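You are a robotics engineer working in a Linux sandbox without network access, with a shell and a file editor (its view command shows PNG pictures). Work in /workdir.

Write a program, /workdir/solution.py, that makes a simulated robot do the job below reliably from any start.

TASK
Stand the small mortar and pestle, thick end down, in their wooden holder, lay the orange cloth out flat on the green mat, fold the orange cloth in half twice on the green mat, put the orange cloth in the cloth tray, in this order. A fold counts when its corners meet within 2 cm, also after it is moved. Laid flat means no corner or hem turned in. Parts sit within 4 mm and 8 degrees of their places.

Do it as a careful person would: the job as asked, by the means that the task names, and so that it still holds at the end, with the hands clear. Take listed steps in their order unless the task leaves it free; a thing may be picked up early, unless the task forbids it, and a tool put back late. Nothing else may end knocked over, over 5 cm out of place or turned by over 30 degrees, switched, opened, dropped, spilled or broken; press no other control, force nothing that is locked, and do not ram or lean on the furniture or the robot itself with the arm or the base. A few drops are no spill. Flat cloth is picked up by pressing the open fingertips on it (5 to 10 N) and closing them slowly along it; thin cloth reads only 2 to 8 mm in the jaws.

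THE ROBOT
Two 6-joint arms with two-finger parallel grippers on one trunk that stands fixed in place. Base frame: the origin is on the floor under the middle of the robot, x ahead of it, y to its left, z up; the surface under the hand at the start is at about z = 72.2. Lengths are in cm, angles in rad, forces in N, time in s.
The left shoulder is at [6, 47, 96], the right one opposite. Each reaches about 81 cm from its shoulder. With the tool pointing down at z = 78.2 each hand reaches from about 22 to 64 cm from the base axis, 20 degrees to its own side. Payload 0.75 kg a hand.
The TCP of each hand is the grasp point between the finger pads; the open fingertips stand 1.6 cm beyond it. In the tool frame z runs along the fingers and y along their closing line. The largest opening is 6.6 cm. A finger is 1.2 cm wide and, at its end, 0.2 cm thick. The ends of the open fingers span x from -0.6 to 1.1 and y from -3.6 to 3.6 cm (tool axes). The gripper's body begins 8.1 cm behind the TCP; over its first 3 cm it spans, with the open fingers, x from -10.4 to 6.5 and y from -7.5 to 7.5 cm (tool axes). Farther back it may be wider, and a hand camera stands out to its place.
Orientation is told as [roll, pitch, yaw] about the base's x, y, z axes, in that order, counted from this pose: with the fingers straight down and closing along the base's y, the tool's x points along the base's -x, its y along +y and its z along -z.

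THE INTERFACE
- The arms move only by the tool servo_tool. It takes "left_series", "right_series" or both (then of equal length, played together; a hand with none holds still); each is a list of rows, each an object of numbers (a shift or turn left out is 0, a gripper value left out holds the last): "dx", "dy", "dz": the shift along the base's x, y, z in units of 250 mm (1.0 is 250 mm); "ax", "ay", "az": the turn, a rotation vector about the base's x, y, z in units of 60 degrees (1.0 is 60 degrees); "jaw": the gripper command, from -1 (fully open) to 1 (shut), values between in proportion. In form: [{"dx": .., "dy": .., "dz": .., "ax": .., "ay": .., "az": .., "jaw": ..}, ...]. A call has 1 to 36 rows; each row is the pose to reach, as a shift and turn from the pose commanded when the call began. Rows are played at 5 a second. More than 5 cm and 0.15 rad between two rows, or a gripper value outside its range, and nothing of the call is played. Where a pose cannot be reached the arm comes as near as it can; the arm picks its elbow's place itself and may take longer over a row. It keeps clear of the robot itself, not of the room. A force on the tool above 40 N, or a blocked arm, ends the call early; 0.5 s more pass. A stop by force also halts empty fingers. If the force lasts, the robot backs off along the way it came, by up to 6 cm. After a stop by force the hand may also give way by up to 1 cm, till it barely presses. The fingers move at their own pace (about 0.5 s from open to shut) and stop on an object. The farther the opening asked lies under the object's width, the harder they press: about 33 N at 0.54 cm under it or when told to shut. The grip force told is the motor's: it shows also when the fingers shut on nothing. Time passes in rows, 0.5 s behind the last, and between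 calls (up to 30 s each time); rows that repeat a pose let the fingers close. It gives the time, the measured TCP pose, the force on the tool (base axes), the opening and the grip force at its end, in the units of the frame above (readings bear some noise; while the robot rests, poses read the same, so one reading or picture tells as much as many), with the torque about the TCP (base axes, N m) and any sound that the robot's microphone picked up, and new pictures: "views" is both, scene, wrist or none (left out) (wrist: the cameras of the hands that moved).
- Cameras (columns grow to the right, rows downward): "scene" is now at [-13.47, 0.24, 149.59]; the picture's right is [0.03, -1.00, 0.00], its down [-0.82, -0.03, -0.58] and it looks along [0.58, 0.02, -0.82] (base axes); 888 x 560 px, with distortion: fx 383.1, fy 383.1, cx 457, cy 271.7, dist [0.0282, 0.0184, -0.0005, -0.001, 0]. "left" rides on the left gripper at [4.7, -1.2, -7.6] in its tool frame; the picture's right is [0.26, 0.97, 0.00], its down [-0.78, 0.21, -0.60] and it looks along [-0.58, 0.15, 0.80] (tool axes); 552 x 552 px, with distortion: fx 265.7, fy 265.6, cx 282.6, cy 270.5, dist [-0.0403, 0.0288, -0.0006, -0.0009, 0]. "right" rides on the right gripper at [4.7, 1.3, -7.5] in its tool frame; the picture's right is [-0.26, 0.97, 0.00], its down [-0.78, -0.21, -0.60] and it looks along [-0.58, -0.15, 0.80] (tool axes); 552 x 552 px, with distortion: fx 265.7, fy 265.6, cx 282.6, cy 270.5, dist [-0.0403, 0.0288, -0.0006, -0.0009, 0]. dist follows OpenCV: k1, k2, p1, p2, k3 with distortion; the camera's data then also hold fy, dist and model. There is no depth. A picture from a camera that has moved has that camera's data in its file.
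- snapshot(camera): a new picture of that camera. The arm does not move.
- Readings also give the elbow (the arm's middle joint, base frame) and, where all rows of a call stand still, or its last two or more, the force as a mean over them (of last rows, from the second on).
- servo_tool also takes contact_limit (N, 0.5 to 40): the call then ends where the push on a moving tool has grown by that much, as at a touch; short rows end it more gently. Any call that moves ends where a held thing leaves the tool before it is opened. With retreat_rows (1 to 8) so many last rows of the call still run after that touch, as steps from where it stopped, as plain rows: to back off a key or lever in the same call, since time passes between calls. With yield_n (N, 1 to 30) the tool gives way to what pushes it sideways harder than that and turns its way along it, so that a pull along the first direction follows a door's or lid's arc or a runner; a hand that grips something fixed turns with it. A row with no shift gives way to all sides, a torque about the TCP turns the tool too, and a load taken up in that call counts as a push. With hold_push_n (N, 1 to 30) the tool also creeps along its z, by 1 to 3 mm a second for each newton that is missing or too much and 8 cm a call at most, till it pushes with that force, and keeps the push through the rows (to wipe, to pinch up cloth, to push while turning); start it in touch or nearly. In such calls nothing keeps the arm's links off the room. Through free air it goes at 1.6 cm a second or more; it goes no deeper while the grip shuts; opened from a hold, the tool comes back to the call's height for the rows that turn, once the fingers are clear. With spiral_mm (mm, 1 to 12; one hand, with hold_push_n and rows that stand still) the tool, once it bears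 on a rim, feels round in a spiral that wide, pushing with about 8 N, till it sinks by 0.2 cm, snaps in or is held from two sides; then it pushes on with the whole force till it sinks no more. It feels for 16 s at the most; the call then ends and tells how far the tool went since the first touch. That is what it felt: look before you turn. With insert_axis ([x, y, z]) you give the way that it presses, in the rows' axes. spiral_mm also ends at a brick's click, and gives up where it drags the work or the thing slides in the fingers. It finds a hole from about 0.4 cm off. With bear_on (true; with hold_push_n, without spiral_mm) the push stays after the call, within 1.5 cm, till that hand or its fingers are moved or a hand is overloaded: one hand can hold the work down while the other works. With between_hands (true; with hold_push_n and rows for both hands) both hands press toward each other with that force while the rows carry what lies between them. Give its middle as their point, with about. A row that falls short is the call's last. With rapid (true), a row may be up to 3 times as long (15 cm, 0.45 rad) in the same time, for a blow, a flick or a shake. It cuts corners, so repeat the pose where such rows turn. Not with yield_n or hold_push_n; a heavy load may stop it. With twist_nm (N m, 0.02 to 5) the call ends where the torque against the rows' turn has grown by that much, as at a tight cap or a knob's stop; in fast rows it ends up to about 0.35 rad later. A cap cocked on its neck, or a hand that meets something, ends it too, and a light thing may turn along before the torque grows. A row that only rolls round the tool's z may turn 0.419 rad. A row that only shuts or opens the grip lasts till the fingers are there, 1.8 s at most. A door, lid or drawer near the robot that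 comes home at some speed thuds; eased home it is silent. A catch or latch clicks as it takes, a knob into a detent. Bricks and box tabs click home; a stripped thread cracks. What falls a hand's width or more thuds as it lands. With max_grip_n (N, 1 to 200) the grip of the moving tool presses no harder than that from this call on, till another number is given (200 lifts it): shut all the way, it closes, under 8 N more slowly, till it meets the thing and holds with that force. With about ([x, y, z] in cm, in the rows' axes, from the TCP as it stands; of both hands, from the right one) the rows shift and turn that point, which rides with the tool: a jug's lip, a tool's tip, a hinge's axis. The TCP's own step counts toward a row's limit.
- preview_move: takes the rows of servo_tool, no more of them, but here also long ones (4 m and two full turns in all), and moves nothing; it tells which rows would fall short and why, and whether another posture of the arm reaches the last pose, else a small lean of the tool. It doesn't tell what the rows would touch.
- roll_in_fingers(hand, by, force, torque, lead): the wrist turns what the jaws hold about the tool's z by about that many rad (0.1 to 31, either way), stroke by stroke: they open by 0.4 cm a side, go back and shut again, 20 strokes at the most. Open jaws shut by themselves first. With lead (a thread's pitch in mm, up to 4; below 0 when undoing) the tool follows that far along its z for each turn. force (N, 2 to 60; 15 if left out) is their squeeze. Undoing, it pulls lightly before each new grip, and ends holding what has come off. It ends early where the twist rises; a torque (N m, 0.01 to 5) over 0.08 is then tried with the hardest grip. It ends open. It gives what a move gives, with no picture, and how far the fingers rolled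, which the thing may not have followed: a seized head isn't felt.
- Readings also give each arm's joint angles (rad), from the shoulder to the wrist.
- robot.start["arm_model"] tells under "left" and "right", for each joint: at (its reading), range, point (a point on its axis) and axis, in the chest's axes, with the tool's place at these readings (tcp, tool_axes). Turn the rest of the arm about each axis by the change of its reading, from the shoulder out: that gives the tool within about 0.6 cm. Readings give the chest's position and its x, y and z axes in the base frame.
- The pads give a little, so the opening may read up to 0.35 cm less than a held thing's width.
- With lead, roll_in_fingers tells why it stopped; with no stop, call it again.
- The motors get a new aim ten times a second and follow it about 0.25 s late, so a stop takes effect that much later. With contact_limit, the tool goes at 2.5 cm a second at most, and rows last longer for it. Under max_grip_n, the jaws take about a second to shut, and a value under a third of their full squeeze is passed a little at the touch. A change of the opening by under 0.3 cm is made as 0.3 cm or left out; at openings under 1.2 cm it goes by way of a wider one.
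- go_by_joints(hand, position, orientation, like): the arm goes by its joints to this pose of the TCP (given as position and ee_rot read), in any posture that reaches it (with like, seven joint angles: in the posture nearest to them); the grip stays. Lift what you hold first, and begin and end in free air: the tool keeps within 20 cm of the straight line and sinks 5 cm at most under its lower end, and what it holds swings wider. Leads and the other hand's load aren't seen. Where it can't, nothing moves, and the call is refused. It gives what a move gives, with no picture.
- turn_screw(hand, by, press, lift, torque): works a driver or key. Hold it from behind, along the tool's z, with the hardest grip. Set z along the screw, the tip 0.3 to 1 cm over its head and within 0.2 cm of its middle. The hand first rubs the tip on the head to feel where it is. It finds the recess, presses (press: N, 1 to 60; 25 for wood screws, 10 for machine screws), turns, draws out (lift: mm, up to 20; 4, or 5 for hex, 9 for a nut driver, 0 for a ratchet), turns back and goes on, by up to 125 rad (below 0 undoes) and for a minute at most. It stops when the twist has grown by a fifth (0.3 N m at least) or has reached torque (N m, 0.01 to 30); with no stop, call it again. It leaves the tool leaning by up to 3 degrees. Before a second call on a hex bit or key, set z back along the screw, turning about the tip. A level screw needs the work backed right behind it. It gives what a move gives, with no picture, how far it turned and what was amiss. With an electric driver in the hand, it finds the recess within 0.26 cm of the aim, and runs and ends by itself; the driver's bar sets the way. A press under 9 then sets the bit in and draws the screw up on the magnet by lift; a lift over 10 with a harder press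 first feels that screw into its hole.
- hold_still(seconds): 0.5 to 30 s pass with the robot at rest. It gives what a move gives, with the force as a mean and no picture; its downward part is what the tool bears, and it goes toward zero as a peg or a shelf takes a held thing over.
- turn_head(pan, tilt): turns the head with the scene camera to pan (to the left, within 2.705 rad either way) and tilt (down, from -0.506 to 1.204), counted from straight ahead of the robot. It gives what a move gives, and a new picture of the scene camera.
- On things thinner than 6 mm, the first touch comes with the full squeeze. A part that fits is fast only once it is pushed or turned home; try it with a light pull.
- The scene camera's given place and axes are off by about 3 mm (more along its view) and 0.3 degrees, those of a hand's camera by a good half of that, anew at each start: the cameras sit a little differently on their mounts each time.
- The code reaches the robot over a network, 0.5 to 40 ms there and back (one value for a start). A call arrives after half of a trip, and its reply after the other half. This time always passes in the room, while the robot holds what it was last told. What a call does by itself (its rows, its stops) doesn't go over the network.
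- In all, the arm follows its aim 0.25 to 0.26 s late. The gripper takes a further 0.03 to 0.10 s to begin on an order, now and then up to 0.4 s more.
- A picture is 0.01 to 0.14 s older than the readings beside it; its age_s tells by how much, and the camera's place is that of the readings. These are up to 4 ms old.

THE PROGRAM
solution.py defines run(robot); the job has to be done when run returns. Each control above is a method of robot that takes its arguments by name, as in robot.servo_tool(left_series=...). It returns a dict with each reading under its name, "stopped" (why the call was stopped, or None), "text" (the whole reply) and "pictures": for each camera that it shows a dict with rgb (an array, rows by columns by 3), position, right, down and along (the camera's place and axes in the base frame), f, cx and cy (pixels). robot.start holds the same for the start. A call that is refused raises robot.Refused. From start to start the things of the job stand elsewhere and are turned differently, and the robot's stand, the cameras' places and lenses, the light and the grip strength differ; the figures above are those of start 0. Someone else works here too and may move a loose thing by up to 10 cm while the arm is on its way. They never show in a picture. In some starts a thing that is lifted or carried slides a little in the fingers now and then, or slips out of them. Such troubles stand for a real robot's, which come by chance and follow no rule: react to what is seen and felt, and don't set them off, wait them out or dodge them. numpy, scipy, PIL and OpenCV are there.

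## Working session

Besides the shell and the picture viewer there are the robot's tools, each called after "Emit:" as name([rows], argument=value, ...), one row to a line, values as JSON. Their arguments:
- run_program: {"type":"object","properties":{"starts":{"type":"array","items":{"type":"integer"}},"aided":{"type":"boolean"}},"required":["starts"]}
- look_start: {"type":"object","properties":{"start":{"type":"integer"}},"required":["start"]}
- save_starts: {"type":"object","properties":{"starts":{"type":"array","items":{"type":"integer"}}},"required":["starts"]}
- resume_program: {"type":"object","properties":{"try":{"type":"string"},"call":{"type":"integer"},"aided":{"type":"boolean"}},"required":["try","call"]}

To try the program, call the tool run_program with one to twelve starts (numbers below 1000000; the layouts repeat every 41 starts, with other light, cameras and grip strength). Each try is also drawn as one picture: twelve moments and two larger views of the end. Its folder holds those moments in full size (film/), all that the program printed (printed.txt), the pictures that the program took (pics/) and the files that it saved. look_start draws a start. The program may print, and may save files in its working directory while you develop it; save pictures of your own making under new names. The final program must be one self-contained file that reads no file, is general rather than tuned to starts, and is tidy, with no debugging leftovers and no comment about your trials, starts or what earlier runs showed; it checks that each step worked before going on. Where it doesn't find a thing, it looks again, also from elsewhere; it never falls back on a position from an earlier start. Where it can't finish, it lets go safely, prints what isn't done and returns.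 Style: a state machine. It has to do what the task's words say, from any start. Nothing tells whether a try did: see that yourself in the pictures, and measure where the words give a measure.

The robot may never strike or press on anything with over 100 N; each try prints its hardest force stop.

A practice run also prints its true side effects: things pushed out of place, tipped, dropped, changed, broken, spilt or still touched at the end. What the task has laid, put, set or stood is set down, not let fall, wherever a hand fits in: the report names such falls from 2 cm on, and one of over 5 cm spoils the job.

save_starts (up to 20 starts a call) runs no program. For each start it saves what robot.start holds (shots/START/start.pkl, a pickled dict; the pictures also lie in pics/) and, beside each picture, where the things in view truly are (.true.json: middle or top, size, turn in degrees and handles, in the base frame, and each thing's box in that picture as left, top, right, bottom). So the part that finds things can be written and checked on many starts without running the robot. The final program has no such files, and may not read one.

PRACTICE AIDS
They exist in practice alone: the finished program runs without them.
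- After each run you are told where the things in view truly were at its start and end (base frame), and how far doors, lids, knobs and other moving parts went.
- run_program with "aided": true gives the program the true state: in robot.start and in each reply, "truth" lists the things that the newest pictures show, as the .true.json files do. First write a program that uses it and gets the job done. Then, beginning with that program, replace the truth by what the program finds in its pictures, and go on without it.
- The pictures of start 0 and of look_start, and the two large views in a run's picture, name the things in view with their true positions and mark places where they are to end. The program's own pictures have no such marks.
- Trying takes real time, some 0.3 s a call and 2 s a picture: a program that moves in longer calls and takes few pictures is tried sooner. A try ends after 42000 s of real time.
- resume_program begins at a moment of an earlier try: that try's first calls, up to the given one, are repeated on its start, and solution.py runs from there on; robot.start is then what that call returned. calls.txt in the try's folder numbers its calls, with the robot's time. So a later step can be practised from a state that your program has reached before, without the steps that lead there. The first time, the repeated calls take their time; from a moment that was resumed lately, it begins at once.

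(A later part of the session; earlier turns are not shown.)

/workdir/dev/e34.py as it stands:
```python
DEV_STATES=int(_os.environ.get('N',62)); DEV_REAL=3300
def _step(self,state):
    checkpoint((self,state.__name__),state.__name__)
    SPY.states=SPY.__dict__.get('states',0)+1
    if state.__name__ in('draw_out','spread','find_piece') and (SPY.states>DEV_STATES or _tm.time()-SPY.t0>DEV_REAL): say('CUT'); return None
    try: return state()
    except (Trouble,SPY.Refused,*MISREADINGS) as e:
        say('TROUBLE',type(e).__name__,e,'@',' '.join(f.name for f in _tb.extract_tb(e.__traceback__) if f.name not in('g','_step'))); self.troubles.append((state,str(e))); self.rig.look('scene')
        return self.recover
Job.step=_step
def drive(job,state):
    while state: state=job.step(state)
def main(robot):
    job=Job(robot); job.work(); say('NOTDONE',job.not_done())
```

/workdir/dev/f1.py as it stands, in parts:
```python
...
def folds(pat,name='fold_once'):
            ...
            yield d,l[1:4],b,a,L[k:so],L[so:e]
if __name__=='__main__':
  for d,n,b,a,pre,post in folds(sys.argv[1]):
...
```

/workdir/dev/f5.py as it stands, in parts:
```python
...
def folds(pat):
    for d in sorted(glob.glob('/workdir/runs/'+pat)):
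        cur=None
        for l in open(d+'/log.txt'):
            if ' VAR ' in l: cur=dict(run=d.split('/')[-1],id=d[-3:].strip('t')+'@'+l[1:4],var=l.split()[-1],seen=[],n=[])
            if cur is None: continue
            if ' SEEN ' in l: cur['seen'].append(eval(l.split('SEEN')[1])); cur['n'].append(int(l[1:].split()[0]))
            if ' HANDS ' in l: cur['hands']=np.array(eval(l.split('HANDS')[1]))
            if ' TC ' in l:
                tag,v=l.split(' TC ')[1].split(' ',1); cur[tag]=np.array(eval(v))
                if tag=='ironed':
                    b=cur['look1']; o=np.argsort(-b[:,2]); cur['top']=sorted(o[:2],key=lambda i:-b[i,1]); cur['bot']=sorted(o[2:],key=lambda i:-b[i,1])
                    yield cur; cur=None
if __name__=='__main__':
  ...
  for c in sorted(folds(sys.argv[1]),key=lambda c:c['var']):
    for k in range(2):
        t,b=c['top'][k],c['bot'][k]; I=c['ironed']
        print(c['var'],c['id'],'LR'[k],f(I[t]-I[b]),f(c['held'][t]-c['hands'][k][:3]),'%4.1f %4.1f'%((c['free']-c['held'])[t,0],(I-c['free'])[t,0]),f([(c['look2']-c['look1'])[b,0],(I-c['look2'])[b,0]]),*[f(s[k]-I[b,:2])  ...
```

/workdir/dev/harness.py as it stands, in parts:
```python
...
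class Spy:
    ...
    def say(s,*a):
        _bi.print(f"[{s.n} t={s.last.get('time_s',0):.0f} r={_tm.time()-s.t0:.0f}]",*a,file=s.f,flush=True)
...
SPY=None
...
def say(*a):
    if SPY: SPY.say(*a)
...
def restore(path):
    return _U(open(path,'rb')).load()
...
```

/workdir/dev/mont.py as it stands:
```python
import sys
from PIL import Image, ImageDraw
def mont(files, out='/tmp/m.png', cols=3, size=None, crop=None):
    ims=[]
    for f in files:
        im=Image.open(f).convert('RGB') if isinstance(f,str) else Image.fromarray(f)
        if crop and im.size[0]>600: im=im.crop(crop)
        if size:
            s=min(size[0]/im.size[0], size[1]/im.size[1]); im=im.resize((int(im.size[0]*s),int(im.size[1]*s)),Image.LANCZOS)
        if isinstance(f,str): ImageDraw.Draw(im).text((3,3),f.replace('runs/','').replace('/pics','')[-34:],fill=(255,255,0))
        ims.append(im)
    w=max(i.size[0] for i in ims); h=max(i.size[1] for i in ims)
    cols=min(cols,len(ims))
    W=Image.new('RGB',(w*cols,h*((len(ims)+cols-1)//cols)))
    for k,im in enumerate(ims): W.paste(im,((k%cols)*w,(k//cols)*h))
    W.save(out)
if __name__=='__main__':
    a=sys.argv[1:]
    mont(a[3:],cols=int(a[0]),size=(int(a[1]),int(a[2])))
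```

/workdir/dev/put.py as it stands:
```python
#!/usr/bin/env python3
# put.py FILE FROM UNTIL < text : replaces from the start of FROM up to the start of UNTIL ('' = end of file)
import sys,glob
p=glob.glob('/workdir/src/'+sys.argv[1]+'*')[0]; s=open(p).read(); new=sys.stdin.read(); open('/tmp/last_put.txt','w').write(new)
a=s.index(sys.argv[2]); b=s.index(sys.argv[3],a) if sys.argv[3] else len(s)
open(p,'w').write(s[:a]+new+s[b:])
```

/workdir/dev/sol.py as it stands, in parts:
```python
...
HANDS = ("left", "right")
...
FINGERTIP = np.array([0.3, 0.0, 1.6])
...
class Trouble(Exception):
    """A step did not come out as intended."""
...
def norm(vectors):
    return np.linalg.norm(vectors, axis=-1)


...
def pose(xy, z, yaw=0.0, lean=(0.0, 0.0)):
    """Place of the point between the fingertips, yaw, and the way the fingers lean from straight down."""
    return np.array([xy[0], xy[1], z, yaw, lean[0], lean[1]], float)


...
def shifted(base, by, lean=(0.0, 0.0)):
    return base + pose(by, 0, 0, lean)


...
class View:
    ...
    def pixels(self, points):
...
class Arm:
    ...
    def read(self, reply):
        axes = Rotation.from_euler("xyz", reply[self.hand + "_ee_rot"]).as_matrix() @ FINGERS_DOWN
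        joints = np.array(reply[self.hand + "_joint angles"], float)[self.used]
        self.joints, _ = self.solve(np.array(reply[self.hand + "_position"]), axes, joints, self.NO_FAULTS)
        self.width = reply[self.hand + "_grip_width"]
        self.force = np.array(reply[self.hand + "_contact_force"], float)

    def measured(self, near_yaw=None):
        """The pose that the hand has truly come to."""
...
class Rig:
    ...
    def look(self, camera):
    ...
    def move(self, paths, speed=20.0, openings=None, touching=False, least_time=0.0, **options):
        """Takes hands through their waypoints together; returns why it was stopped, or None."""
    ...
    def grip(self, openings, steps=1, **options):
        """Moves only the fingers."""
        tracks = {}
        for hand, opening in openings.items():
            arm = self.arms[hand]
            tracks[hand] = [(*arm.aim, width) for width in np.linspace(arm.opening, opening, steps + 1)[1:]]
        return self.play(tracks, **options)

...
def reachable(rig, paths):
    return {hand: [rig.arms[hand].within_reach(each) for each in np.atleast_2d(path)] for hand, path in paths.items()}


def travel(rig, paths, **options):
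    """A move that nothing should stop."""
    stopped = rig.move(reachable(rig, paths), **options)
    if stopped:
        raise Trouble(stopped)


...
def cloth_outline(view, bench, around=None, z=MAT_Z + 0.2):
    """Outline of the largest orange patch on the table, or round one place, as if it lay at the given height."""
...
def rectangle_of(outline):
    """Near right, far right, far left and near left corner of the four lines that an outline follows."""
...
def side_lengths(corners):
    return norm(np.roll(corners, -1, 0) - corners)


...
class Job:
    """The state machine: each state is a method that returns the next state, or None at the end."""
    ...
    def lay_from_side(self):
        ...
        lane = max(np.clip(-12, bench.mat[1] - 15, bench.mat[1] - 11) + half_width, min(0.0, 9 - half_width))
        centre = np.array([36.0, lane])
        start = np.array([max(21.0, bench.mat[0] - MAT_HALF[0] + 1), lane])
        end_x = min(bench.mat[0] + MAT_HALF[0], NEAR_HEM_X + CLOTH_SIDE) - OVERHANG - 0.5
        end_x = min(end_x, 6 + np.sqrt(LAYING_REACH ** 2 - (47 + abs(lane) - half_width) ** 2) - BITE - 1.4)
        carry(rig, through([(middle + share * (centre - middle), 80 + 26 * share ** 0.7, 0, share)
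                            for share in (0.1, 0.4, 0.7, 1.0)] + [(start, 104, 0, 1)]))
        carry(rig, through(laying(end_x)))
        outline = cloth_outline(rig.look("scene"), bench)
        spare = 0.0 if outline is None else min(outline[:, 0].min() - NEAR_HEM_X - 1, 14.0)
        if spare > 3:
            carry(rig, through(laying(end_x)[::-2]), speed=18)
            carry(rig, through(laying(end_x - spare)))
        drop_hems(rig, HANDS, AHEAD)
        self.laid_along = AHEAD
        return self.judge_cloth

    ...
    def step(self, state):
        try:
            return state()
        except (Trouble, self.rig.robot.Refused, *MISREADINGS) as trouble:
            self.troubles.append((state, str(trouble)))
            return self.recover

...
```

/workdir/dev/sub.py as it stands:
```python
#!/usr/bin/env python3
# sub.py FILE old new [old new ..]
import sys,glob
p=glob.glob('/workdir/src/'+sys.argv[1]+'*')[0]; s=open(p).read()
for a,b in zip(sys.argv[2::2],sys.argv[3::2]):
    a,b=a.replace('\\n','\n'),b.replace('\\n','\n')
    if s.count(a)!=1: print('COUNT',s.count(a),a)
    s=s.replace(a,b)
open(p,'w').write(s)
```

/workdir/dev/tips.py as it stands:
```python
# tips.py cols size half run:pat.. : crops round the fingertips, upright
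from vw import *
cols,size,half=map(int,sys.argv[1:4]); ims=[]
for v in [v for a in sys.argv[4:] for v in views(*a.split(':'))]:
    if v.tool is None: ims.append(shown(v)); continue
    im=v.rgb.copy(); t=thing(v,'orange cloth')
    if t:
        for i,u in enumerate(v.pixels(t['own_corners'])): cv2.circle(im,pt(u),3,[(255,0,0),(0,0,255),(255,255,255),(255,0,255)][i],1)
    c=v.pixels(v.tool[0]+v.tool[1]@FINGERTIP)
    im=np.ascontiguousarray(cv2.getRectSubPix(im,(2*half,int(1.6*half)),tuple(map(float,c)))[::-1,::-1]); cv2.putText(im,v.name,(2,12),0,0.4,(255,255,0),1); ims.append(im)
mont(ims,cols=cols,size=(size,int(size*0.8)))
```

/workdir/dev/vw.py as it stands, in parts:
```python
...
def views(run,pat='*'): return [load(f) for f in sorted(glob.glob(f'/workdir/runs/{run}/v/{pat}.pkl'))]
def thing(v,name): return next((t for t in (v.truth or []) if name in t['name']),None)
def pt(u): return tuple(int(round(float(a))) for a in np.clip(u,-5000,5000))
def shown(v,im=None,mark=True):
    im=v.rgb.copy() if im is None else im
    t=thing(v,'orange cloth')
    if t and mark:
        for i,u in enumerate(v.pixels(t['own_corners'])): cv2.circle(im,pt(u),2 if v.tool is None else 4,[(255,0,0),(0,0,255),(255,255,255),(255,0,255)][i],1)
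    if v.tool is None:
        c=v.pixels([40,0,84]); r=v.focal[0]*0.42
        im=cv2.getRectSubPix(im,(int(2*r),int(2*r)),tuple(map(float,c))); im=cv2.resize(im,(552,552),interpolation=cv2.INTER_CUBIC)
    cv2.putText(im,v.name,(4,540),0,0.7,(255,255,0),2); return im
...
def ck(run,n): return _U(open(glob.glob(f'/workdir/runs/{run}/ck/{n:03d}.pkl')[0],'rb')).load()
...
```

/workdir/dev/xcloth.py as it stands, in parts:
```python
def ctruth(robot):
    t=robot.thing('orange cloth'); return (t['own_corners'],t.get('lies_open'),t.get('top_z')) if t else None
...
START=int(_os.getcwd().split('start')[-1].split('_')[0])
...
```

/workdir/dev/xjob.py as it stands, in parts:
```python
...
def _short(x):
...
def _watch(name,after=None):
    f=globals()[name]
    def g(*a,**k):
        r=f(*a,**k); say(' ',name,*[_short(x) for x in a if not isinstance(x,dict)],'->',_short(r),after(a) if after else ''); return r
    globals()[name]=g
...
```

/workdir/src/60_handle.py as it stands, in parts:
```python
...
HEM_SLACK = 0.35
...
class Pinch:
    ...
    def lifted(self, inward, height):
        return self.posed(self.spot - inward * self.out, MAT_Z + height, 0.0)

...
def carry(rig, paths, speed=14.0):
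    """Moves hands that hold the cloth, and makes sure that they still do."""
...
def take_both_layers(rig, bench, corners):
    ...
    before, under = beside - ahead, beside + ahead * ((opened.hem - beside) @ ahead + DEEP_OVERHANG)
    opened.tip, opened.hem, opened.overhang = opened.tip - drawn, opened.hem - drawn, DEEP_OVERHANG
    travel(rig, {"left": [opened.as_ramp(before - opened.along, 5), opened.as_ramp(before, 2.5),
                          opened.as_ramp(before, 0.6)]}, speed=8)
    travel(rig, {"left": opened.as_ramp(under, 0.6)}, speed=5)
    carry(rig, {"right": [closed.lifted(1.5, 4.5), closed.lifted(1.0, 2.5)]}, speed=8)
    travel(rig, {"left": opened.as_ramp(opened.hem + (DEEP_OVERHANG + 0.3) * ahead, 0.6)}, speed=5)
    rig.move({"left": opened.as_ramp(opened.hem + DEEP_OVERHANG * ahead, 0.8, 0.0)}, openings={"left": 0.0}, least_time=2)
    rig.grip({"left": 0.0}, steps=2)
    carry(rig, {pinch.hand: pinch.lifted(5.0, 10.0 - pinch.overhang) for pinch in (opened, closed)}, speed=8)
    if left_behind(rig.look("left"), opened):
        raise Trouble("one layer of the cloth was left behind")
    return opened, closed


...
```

View /tmp/m.png

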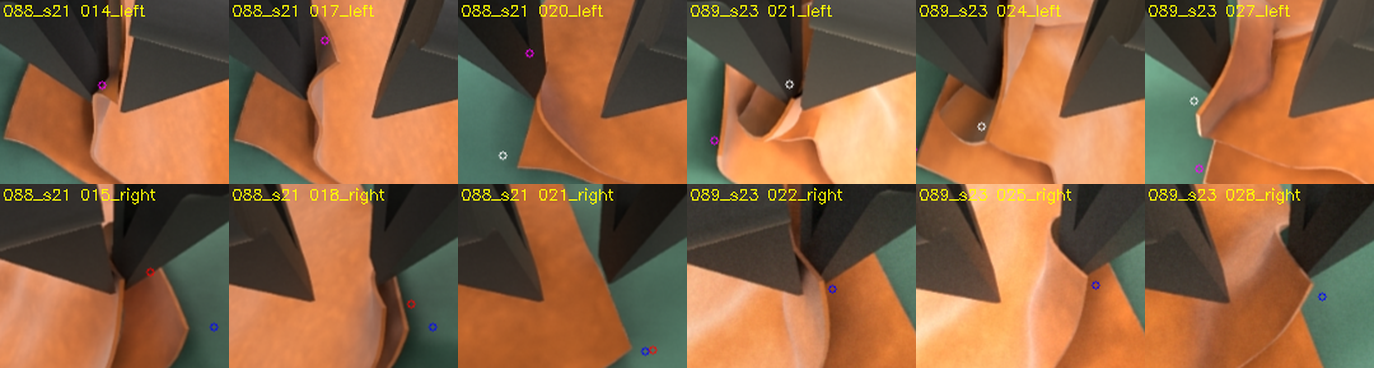

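```bash
cd /workdir/dev; python3 - <<'E'
from f1 import *
for run in ('086*','085*'):
  R=[]
  for d,n,b,a,pre,post in folds(run):
    o=np.argsort(b[:,0]); nr,nl=sorted(o[:2],key=lambda i:b[i,1]); fr,fl=sorted(o[2:],key=lambda i:b[i,1])
    ls=[x for x in pre if 'tip_near' in x][-2:]
    for x,t,bo in zip(ls,(nl,nr),(fl,fr)):
        e,s=x.split('tip_near')[1].split('->'); s=eval(s); e=eval(e)
        if s: R.append((s[0]-e[0],a[-1][t,0]-s[0],s[1]-e[1],a[-1][t,0]-a[-1][bo,0]))
  R=np.array(sorted(R)); print(run,np.corrcoef(R[:,0],R[:,1])[0,1].round(2),np.corrcoef(R[:,0],R[:,3])[0,1].round(2)); print(' '.join('%.1f:%.1f'%(r[0],r[1]) for r in R))
E
python3 vw.py 4 330 '089*:01[78]_*' '088*:01[12]_*'
```

```text
Traceback (most recent call last):
  File "<stdin>", line 8, in <module>
  File "<string>", line 1
    [41.84, 16.78] 6.0 
                   ^^^
SyntaxError: invalid syntax
```

View /tmp/m.png

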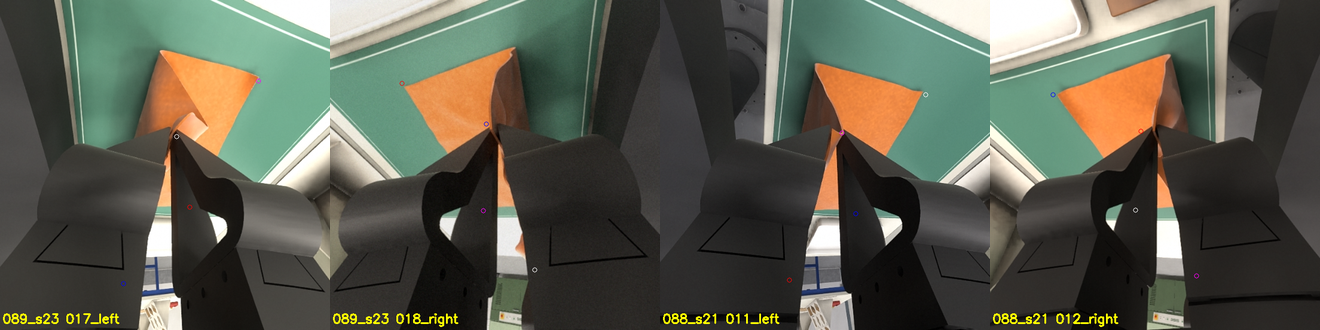

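```bash
cd /workdir/dev; python3 - <<'E'
from f1 import *
for run in ('086*','085*'):
  R=[]
  for d,n,b,a,pre,post in folds(run):
    o=np.argsort(b[:,0]); nr,nl=sorted(o[:2],key=lambda i:b[i,1]); fr,fl=sorted(o[2:],key=lambda i:b[i,1])
    ls=[x for x in pre if 'tip_near' in x][-2:]
    for x,t,bo in zip(ls,(nl,nr),(fl,fr)):
        e,s=x.split('tip_near')[1].split('->'); s=eval(s); e=eval(e.split(']')[0]+']')
        if s: R.append((s[0]-e[0],a[-1][t,0]-s[0],s[1]-e[1],a[-1][t,0]-a[-1][bo,0]))
  R=np.array(sorted(R)); print(run,np.corrcoef(R[:,0],R[:,1])[0,1].round(2),np.corrcoef(R[:,0],R[:,3])[0,1].round(2)); print(' '.join('%.1f:%.1f'%(r[0],r[1]) for r in R))
E
python3 tips.py 4 340 230 '089*:021_left' '089*:022_right' '088*:014_left' '088*:015_right' '089*:027_left' '089*:028_right' '088*:020_left' '088*:021_right'
```

```text
086* -0.72 -0.54
-2.2:2.1 -1.6:1.8 -1.2:3.3 -1.1:0.0 -1.1:1.4 -0.9:0.5 -0.7:1.1 -0.7:1.6 -0.5:-0.3 -0.5:1.6 -0.4:0.5 -0.4:1.9 -0.3:2.2 -0.2:0.5 -0.2:0.0 -0.1:0.8 0.0:0.4 0.2:0.4 0.5:2.6 0.6:-0.0 0.6:-2.0 0.7:-0.6 0.7:-0.4 0.9:-0.2 0.9:-0.3 0.9:-0.7 0.9:-0.4 1.0:-0.0 1.1:-1.4 1.1:-0.5 1.1:0.1 1.2:-0.9 1.2:-0.3 1.4:-0.0 1.5:-0.1 1.5:-2.0 1.9:-1.0 2.3:-1.3
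085* -0.27 0.04
-2.1:-0.4 -2.0:1.1 -1.6:0.1 -1.6:3.8 -1.5:1.4 -1.5:-1.1 -1.0:0.4 -1.0:0.5 -0.9:3.4 -0.9:-0.4 -0.9:2.5 -0.9:1.0 -0.8:-0.3 -0.8:0.3 -0.7:0.6 -0.6:1.1 -0.6:2.2 -0.6:1.4 -0.6:1.7 -0.5:1.1 -0.5:1.4 -0.3:0.7 -0.3:1.0 -0.2:-1.3 -0.2:1.0 -0.2:3.0 -0.1:1.7 -0.1:0.6 -0.1:0.0 -0.0:-0.1 0.0:-0.6 0.1:2.1 0.1:-0.2 0.4:0.3 0.4:0.9 0.4:-1.0 0.7:-1.0 0.8:0.5 0.9:-0.2 0.9:1.0 1.5:-1.0 1.8:0.1
```

View /tmp/m.png

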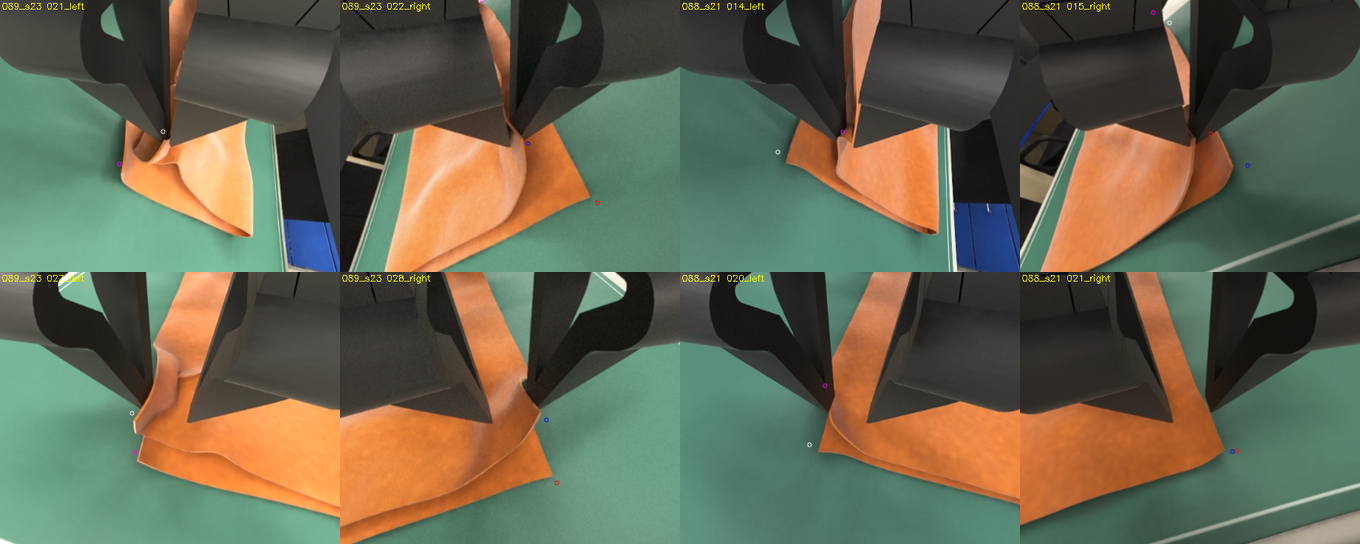

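```bash
cd /workdir
python3 dev/put.py 60 'def slip_out' 'def laying_curve' <<'E'
def slip_out(rig, way):
    """Lifts the upper of the tilted fingers and draws the lower from under the hems, which sink flat."""
    starts = {hand: arm.goal for hand, arm in rig.arms.items()}
    travel(rig, {hand: start + pose(-0.55 * way, 0.55) for hand, start in starts.items()},
           openings=dict.fromkeys(HANDS, 1.6), least_time=0.6)
    travel(rig, {hand: start + pose(3 * way, 1.8) for hand, start in starts.items()}, speed=5)


E
python3 dev/sub.py 80 'carry(rig, through([(4.0, 10.3, 0.15), (9.2, 5.8, 0.6), (13.8, 2.8, 0.8)]), speed=10)' 'carry(rig, through([(-0.5, 10.5, -0.1), (4.0, 6.8, 0.3), (10.0, 2.8, 0.7), (14.3, 1.5, 0.8)]), speed=10)' 'slip_out(rig, HANDS, ahead)' 'slip_out(rig, ahead)' '        take_hems(self.rig, self.bench, pinches)\n        self.fold(' '        take_hems(self.rig, self.bench, pinches)\n        draw_taut(self.rig, pinches)\n        self.fold('
cat > dev/e37.py <<'E'
def tc(tag): say('TC',tag,ctruth(SPY) and ctruth(SPY)[0])
_fold=Job.fold; _so=slip_out; _tn=tip_near; _fg=Job.fold_gap
def _fold2(self,pinches,ahead):
    say('VAR','f%d'%pinches[0].layers); SPY.seen=[]; _fold(self,pinches,ahead)
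def tip_near(*a):
    r=_tn(*a)
    if len(a)>3 and a[3]==6.0:
        SPY.seen.append(r)
        if len(SPY.seen)==2: say('SEEN',_short(SPY.seen)); tc('look1')
    return r
def slip_out(rig,way):
    tc('look2'); tc('held'); say('HANDS',_short([a.measured() for a in rig.arms.values()]))
    if PICS: [rig.look(h) for h in HANDS]
    _so(rig,way); tc('free')
def _fg2(self,w):
    r=_fg(self,w); tc('ironed'); return r
Job.fold=_fold2; Job.fold_gap=_fg2; PICS=False
E
cat > dev/e38.py <<'E'
PICS=True
STATES={21:('086',269),23:('086',282)}
def main(robot):
    r,n=STATES[START]; job,name=restore(f'/workdir/runs/{r}_start{START}/ck/{n}.pkl')
    s=job.fold_once
    while s in (job.fold_once,job.check_strip,job.fold_again,job.check_packet): s=job.step(s)
E
sed -i 's#dev/e34.py "\$@"#dev/e34.py dev/e37.py "$@"#' dev/b; dev/b dev/e38.py
python3 - <<'E'
s=open('/workdir/dev/f5.py').read()
s=s.replace("                    yield cur; cur=None","                    if cur['var']=='f2': cur['top']=list(o[:2]); cur['bot']=sorted(o[2:],key=lambda i:cur['ironed'][i,2])\n                    yield cur; cur=None")
s=s.replace("    for k in range(2):\n","""    if c['var']=='f2':
        I=c['ironed']; b=c['bot'][0]; print('f2',c['id'],'rel bottom: 2nd',f((I[c['bot'][1]]-I[b])[:2]),'tops',*[f(I[t]-I[b]) for t in c['top']],'held',*[f(c['held'][t]-c['hands'][0][:3]) for t in c['top']],'bottom moved',f((I-c['look1'])[b,:2]),'seen',c['seen'][0][0] and f(c['seen'][0][0]-I[b,:2])); continue
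    for k in range(2):
""")
open('/workdir/dev/f5.py','w').write(s)
E
```

```text
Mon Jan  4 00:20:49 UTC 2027
```

Emit:
resume_program(try="086_start21", call=269, aided=true)

```text
start 21: the program ran to its end; ended at 465 s after 38 calls; force stops 0; side effects: none; picture: runs/090_start21/film.png
truly, at the start (base frame, cm): small cream mortar middle [32.0, 36.7, 73.7], turned -96.0 degrees; small cream pestle middle [23.7, 37.1, 75.5], turned -73.0 degrees; orange cloth middle [48.7, 45.0, 74.2], its own corners [[55.9, 42.3, 72.3], [49.0, 36.3, 72.1], [49.4, 40.2, 80.1], [50.8, 58.2, 72.1]], 23% lying open; green mat top [41.5, 8.0, 72.2], turned -90.0 degrees; cloth tray top [45.0, -24.5, 72.4], turned -90.0 degrees; wooden mortar holder middle [28.0, -23.5, 73.7], turned -90.0 degrees; cloth tray middle [45.0, -24.5, 73.2], turned -90.0 degrees
truly, at the end (base frame, cm): small cream mortar middle [28.1, -19.0, 74.5], turned -80.0 degrees; small cream pestle middle [28.2, -28.0, 76.3], turned -60.0 degrees; orange cloth middle [34.7, 5.7, 72.6], its own corners [[43.0, -9.0, 72.3], [41.7, -9.6, 72.4], [40.6, 21.6, 72.6], [42.3, 20.9, 73.4]], 50% lying open; green mat top [41.5, 8.0, 72.2], turned -90.0 degrees; cloth tray top [45.0, -24.5, 72.4], turned -90.0 degrees; wooden mortar holder middle [28.1, -23.2, 73.7], turned -89.0 degrees; cloth tray middle [45.0, -24.5, 73.2], turned -90.0 degrees
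```

Emit:
resume_program(try="086_start23", call=282, aided=true)

```text
start 23: the program ran to its end; ended at 486 s after 38 calls; force stops 0; side effects: none; picture: runs/091_start23/film.png
truly, at the start (base frame, cm): small cream mortar middle [23.4, 31.2, 73.7], turned -99.0 degrees; small cream pestle middle [24.2, 42.8, 75.5], turned 47.0 degrees; orange cloth middle [39.4, 36.1, 74.1], its own corners [[46.3, 33.0, 72.1], [38.9, 25.6, 72.1], [33.5, 34.7, 74.4], [41.8, 49.3, 72.1]], 20% lying open; green mat top [36.5, 3.0, 72.2], turned -90.0 degrees; cloth tray top [40.0, -29.5, 72.4], turned -90.0 degrees; wooden mortar holder middle [23.0, -28.5, 73.7], turned -90.0 degrees; cloth tray middle [40.0, -29.5, 73.2], turned -90.0 degrees
truly, at the end (base frame, cm): small cream mortar middle [22.9, -24.5, 74.5], turned -112.0 degrees; small cream pestle middle [22.7, -33.6, 76.3], turned 150.0 degrees; orange cloth middle [34.3, 2.9, 72.7], its own corners [[41.5, -12.3, 72.3], [41.7, -12.3, 72.5], [40.4, 18.5, 72.5], [39.6, 18.9, 72.4]], 49% lying open; green mat top [36.5, 3.0, 72.2], turned -90.0 degrees; cloth tray top [40.0, -29.5, 72.4], turned -90.0 degrees; wooden mortar holder middle [22.9, -28.8, 73.7], turned -91.0 degrees; cloth tray middle [40.0, -29.5, 73.2], turned -90.0 degrees
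```

```bash
cd /workdir/dev; python3 f5.py '09[01]*'; grep -h "TROUBLE\|corner_gap" ../runs/09[01]*/log.txt | sed 's/\[[-0-9., ]*\] //2' | cut -c1-160; python3 - <<'E'
from f5 import *
a=[]
for d in sorted(glob.glob('/workdir/runs/09[01]*')):
    for l in open(d+'/log.txt'):
        if ' HANDS ' in l: n=int(l[1:].split()[0]); a+=[f"{d.split('/')[-1]}:{n+k:03d}_*" for k in (1,2)]
import subprocess; subprocess.run(['python3','tips.py','4','340','230',*a])
E
```

```text
final(x y z) | held-hand x | drag x | iron x | bottom moved after look1, look2 | seen1 err, seen2 err (vs final)
f1 21@9 t L ( 1.7 -0.7  0.8) ( 1.2  0.8  1.3)  2.1  0.1 (-0.1  0.0) (-0.2 -0.1)
f1 21@9 t R ( 1.3  0.6 -0.1) ( 1.2 -1.2  0.6)  2.0 -0.1 ( 1.0 -0.1) (-0.6 -0.0)
f1 23@15  L ( 0.8 -0.4  0.1) ( 0.7  0.8  0.4)  2.3 -0.3 ( 0.8  0.4) (-0.6  0.3)
f1 23@15  R ( 0.2  0.0  0.2) ( 1.1 -3.0  0.6)  0.4 -0.2 (-0.2 -0.3) ( 0.3  0.4)
[34 t=452 r=197]   corner_gap [39.87, 21.57, 41.47, 20.8, 41.67, 20.83] -> 1.95 ([(1, 0, -1.3, -0.6, 0.1), (3, 2, 1.7, -0.7, 0.8)], 2.0)
[37 t=461 r=207]   corner_gap [42.26, -8.78, 40.74, -9.48, 42.34, -8.84] -> 1.73 ([(1, 0, -1.3, -0.6, 0.1), (3, 2, 1.7, -0.7, 0.8)], 2.0)
```

View /tmp/m.png

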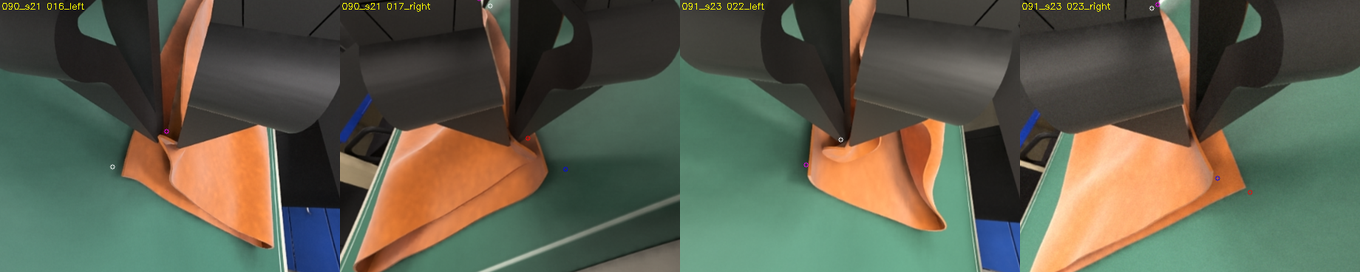

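```bash
cd /workdir/dev; cat > f6.py <<'E'
from f1 import *
from vw import views,thing,mont,cv2,FINGERTIP,pt
def holds(run):
  for d,n,b,a,pre,post in folds(run):
    o=np.argsort(b[:,0]); nr,nl=sorted(o[:2],key=lambda i:b[i,1]); fr,fl=sorted(o[2:],key=lambda i:b[i,1])
    ls=[x for x in pre if 'tip_near' in x][-2:]
    for x,t,bo,h in zip(ls,(nl,nr),(fl,fr),('left','right')):
        e,s=x.split('tip_near')[1].split('->'); s=eval(s); e=eval(e.split(']')[0]+']')
        if s: yield dict(id=d[-3:].strip('t')+'@'+n+h[0],v=views(d.split('/')[-1],'%03d_*'%int(x[1:].split()[0]))[0],hand=h,seen=np.array(s),exp=np.array(e),top=a[-1][t],bot=a[-1][bo],t=t,b=bo,free=a[0][t],run=d.split('/')[-1],n=int(n))
if __name__=='__main__':
  ims=[]
  for H in sorted(holds(sys.argv[1]),key=lambda H:H['top'][0]-H['seen'][0]):
    v=H['v']; im=v.rgb.copy(); cv2.circle(im,pt(v.pixels(thing(v,'orange cloth')['own_corners'][H['t']])),2,(0,0,255),1)
    c=v.pixels(v.tool[0]+v.tool[1]@FINGERTIP)+(0,-25)
    im=cv2.getRectSubPix(im,(136,190),tuple(map(float,c)))[::-1,::-1]
    im=np.ascontiguousarray(im if H['hand']=='left' else im[:,::-1])
    cv2.putText(im,'%.1f m%.1f w%.2f'%(H['top'][0]-H['seen'][0],H['seen'][0]-H['exp'][0],v.hands[H['hand']][1]),(2,12),0,0.42,(255,255,0),1); ims.append(im)
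  mont(ims,cols=10)
E
python3 f6.py '086*'
```

```text
(no output)
```

View /tmp/m.png

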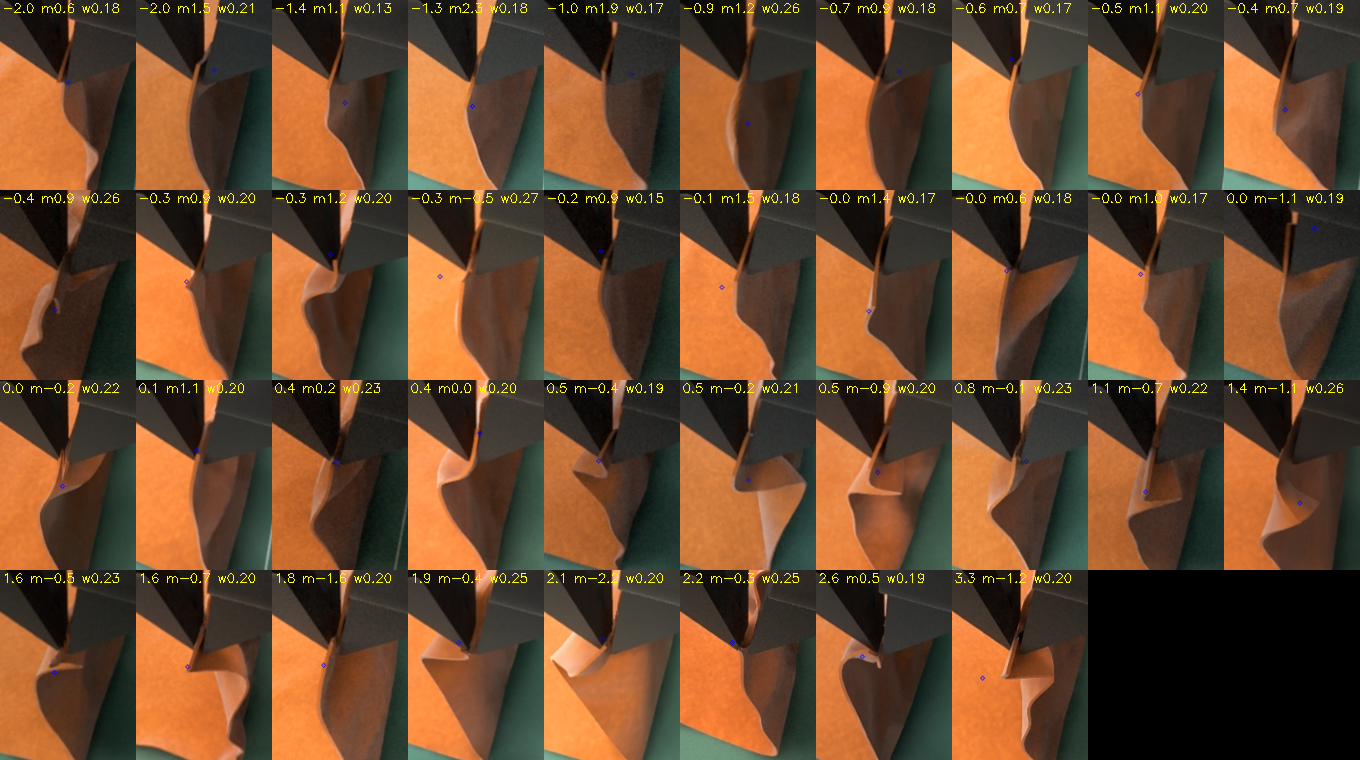

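```bash
cd /workdir/dev; cat > f7.py <<'E'
from f6 import *
import vw,sol
from sol import norm,unit,left_of
R=[];ims=[]
for H in sorted(holds(sys.argv[1]),key=lambda H:H['top'][0]-H['bot'][0]):
    v=H['v']; job,_=vw.ck(H['run'],H['n']); hand=v.hands[H['hand']][0]
    guess=H['exp']-(17,0); bulge=sol.tip_near(v,job.bench,guess,6.0)
    tb=np.array(thing(v,'orange cloth')['own_corners'][H['b']])
    if bulge is None: print(H['id'],None); continue
    L=lambda far:norm(far[:2]-bulge)+np.hypot(hand[2]-72.4,hand[0]-bulge[0])
    R.append((H['top'][0]-H['bot'][0],H['top'][0]-H['seen'][0],L(H['seen']),L(H['bot']),H['seen'][0]-H['exp'][0],hand[0]-bulge[0],abs(hand[1]-bulge[1])))
R=np.array(R); print(' '.join('%.1f:%.1f/%.1f'%(r[0],r[2],r[5]) for r in R))
print(np.corrcoef(R.T)[:2].round(2).tolist(),R[:,0].std())
for cols in ([2],[3],[4],[5],[4,5],[4,5,6]):
    A=np.c_[R[:,cols],np.ones(len(R))]; k=np.linalg.lstsq(A,R[:,0],rcond=None)[0]; r=R[:,0]-A@k; print(cols,k.round(2).tolist(),r.std().round(2),(1.48*np.median(abs(r))).round(2))
E
python3 f7.py '086*'
```

```text
-1.7:29.7/-0.2 -1.3:30.7/-0.2 -1.2:30.9/1.4 -1.1:32.3/0.6 -0.7:30.8/0.5 -0.6:29.1/-1.0 -0.6:31.6/1.2 -0.5:30.4/0.3 -0.5:30.3/0.3 -0.2:30.0/-0.7 -0.2:28.5/-1.2 0.0:29.9/0.6 0.0:30.6/0.2 0.1:28.1/-0.9 0.2:31.2/0.7 0.2:32.0/1.3 0.3:31.5/1.7 0.5:29.5/0.2 0.6:31.4/1.0 0.6:30.1/-0.0 0.7:29.3/-0.1 0.7:31.9/1.0 0.8:27.8/-0.7 0.8:29.2/0.5 1.2:27.8/-1.0 1.3:28.8/-0.0 1.3:30.0/1.1 1.5:29.4/0.9 1.5:29.4/0.4 1.8:28.0/-0.8 1.8:28.9/1.2 1.8:30.9/0.6 1.8:29.2/0.8 1.9:28.9/-0.1 2.1:32.4/1.3 2.1:28.5/-1.5 2.3:27.6/0.5 4.8:29.2/1.1
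[[1.0, 0.8, -0.37, -0.63, -0.54, 0.1, -0.17], [0.8, 1.0, -0.63, -0.51, -0.72, -0.09, 0.0]] 1.2585029359875148
[2] [-0.35, 11.16] 1.17 1.17
[3] [-0.63, 19.2] 0.98 0.77
[4] [-0.67, 0.82] 1.06 0.85
[5] [0.16, 0.59] 1.25 1.2
[4, 5] [-0.68, 0.18, 0.77] 1.05 0.67
[4, 5, 6] [-0.68, 0.12, -0.25, 1.47] 1.02 0.68
```

```bash
cd /workdir; python3 dev/put.py 60 'def draw_taut' 'def iron(' <<'E'
def gauge_holds(rig, bench, pinches, corners):
    """Draws the cloth taut, to feel how far apart its hem lets the hands go and to see how much they have gathered."""
    taut = {pinch.hand: shifted(pinch.lifted(-1.8, 1.6), -1.3 * pinch.along) for pinch in pinches}
    rig.move(reachable(rig, taut), speed=4, touching=True)
    far_corners = rectangle_of(cloth_outline(rig.look("scene"), bench))[[2, 1]]
    for pinch, far, length in zip(pinches, far_corners, side_lengths(corners)[[2, 0]]):
        fingers = rig.arms[pinch.hand].measured()[:2]
        pinch.overhang = np.clip(length - (fingers - far) @ pinch.out - 0.5, 0.5, 4.0)
        shift = ((fingers - pinch.spot) @ pinch.along + HEM_SLACK) * pinch.along
        pinch.tip, pinch.hem = pinch.tip + shift, pinch.hem + shift


E
python3 - <<'E'
s=open('/workdir/src/60_handle.py').read()
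s=s.replace('''    rig.grip({"left": 0.0}, steps=2)
    carry(rig, {pinch.hand: pinch.lifted(5.0,''','''    rig.grip({"left": 0.0}, steps=2)
    gauge_holds(rig, bench, (opened, closed), corners)
    carry(rig, {pinch.hand: pinch.lifted(5.0,''')
s=s.replace('''    far_corners = rectangle_of(cloth_outline(rig.look("scene"), bench))[[2, 1]]
    for pinch, far, length in zip(pinches, far_corners,''','''    outline = cloth_outline(rig.look("scene"), bench)
    if outline is None:
        raise Trouble("the far hem is not in sight")
    for pinch, far, length in zip(pinches, rectangle_of(outline)[[2, 1]],''')
open('/workdir/src/60_handle.py','w').write(s)
E
python3 dev/sub.py 80 'draw_taut(self.rig, pinches)' 'gauge_holds(self.rig, self.bench, pinches, corners)' '[(-0.5, 10.5, -0.1), (4.0, 6.8, 0.3), (10.0, 2.8, 0.7), (14.3, 1.5, 0.8)]' '[(4.0, 10.2, 0.15), (9.2, 5.3, 0.6), (13.6, 1.8, 0.8)]'
cat >> dev/e37.py <<'E'
_watch('gauge_holds',lambda a:('OVER',[round(float(p.overhang),2) for p in a[2]]))
E
sed -i 's/PICS=True/PICS=True; STRIP_GAP=2.0/' dev/e38.py; grep -n "def fit_line" -A8 src/20_mat.py; dev/b dev/e38.py
```

```text
45:def fit_line(points):
46-    """A point on, and the direction of, the line that most of the points follow."""
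47-    line = cv2.fitLine(np.asarray(points, np.float32), cv2.DIST_L1, 0, 0.001, 0.001).ravel().astype(float)
48-    return line[2:], line[:2]
49-
50-
51-def crossing(first, second):
52-    normals = left_of(np.array([first[1], second[1]]))
53-    return np.linalg.lstsq(normals, [normals[0] @ first[0], normals[1] @ second[0]], rcond=None)[0]
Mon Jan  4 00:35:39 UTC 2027
```

Emit:
resume_program(try="086_start21", call=269, aided=true)

```text
start 21: the program ran to its end; ended at 467 s after 36 calls; force stops 0; side effects: none; picture: runs/092_start21/film.png
truly, at the start (base frame, cm): small cream mortar middle [32.0, 36.7, 73.7], turned -96.0 degrees; small cream pestle middle [23.7, 37.1, 75.5], turned -73.0 degrees; orange cloth middle [48.7, 45.0, 74.2], its own corners [[55.9, 42.3, 72.3], [49.0, 36.3, 72.1], [49.4, 40.2, 80.1], [50.8, 58.2, 72.1]], 23% lying open; green mat top [41.5, 8.0, 72.2], turned -90.0 degrees; cloth tray top [45.0, -24.5, 72.4], turned -90.0 degrees; wooden mortar holder middle [28.0, -23.5, 73.7], turned -90.0 degrees; cloth tray middle [45.0, -24.5, 73.2], turned -90.0 degrees
truly, at the end (base frame, cm): small cream mortar middle [28.1, -19.0, 74.5], turned -80.0 degrees; small cream pestle middle [28.2, -28.0, 76.3], turned -60.0 degrees; orange cloth middle [34.9, 5.2, 72.5], its own corners [[42.0, -9.7, 73.1], [42.2, -10.4, 73.0], [42.7, 20.8, 72.8], [41.6, 19.9, 73.3]], 51% lying open; green mat top [41.5, 8.0, 72.2], turned -90.0 degrees; cloth tray top [45.0, -24.5, 72.4], turned -90.0 degrees; wooden mortar holder middle [28.1, -23.2, 73.7], turned -89.0 degrees; cloth tray middle [45.0, -24.5, 73.2], turned -90.0 degrees
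```

Emit:
resume_program(try="086_start23", call=282, aided=true)

```text
start 23: the program ran to its end; ended at 592 s after 91 calls; force stops 0; side effects: none; picture: runs/093_start23/film.png
truly, at the start (base frame, cm): small cream mortar middle [23.4, 31.2, 73.7], turned -99.0 degrees; small cream pestle middle [24.2, 42.8, 75.5], turned 47.0 degrees; orange cloth middle [39.4, 36.1, 74.1], its own corners [[46.3, 33.0, 72.1], [38.9, 25.6, 72.1], [33.5, 34.7, 74.4], [41.8, 49.3, 72.1]], 20% lying open; green mat top [36.5, 3.0, 72.2], turned -90.0 degrees; cloth tray top [40.0, -29.5, 72.4], turned -90.0 degrees; wooden mortar holder middle [23.0, -28.5, 73.7], turned -90.0 degrees; cloth tray middle [40.0, -29.5, 73.2], turned -90.0 degrees
truly, at the end (base frame, cm): small cream mortar middle [22.9, -24.5, 74.5], turned -112.0 degrees; small cream pestle middle [22.7, -33.6, 76.3], turned 150.0 degrees; orange cloth middle [33.7, 2.3, 72.7], its own corners [[41.4, 10.1, 72.3], [41.3, 9.2, 72.5], [40.9, 10.2, 72.4], [40.2, 10.5, 72.6]], 27% lying open; green mat top [36.5, 3.0, 72.2], turned -90.0 degrees; cloth tray top [40.0, -29.5, 72.4], turned -90.0 degrees; wooden mortar holder middle [22.9, -28.8, 73.7], turned -91.0 degrees; leaflet middle [71.1, 6.0, 85.3], turned 90.0 degrees; cloth tray middle [40.0, -29.5, 73.2], turned -90.0 degrees
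```

```bash
cd /workdir/dev; cat > f8.py <<'E'
from f5 import *
import subprocess
a=[]
for d in sorted(glob.glob('/workdir/runs/'+sys.argv[1])):
    for l in open(d+'/log.txt'):
        if ' HANDS ' in l: n=int(l[1:].split()[0]); a+=[f"{d.split('/')[-1]}:{n+k:03d}_*" for k in (1,2)]
        if 'OVER' in l: n=int(l[1:].split()[0]); a+=[f"{d.split('/')[-1]}:{n:03d}_*"]; print(d[-3:],n,l[l.index('OVER'):].strip())
        if 'TROUBLE' in l: print(l.strip())
        if 'corner_gap' in l: print(l[l.index('->'):].strip())
subprocess.run(['python3','f5.py',sys.argv[1]]); subprocess.run(['python3','tips.py','6','230','230',*a])
E
python3 f8.py '09[23]*'
```

```text
final(x y z) | held-hand x | drag x | iron x | bottom moved after look1, look2 | seen1 err, seen2 err (vs final)
f1 21@9 t L (-1.1 -0.9  0.5) ( 1.2  0.8  1.2)  2.3  0.1 (-0.1 -0.2) (-0.1 -0.3)
f1 21@9 t R (-0.2  0.7  0.1) ( 1.3 -1.3  0.6)  1.4  0.3 ( 0.2 -0.2) ( 0.4 -0.1)
f1 23@15  L (-0.3 -0.2  0.1) ( 1.0  1.7  0.9)  0.4 -0.2 ( 0.0  0.2) ( 0.6  0.2)
f1 23@15  R (-0.9  0.1  0.2) ( 0.8 -2.7 -0.1)  0.3  0.0 ( 0.0  0.0) (-0.1  0.3)
f2 23@73  rel bottom: 2nd (-0.1 -0.9) tops (-0.5  0.1  0.1) (-1.2  0.4  0.3) held ( 2.5  3.2  0.8) ( 2.4  3.2  0.9) bottom moved ( 0.9 -0.5) seen (-1.2  0.8)
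t21 9 OVER', [3.24, 2.37])
-> 1.72 ([(0, 1, -0.2, 0.7, 0.1), (3, 2, -1.1, -0.9, 0.5)], 1.5)
-> 2.19 ([(0, 1, -0.2, 0.7, 0.1), (3, 2, -1.1, -0.9, 0.5)], 1.5)
t23 15 OVER', [0.78, 0.5])
-> 0.87 ([(1, 0, -0.9, 0.1, 0.2), (2, 3, -0.3, -0.2, 0.1)], 0.9)
-> 1.09 ([(1, 0, -0.9, 0.1, 0.2), (2, 3, -0.3, -0.2, 0.1)], 0.9)
t23 71 OVER', [1.23, 2.05])
-> 1.21 ([(2, 0, -0.5, 0.1, 0.1), (1, 0, -0.1, -0.9, 0.2), (3, 0, -1.2, 0.4, 0.3)], 1.7)
```

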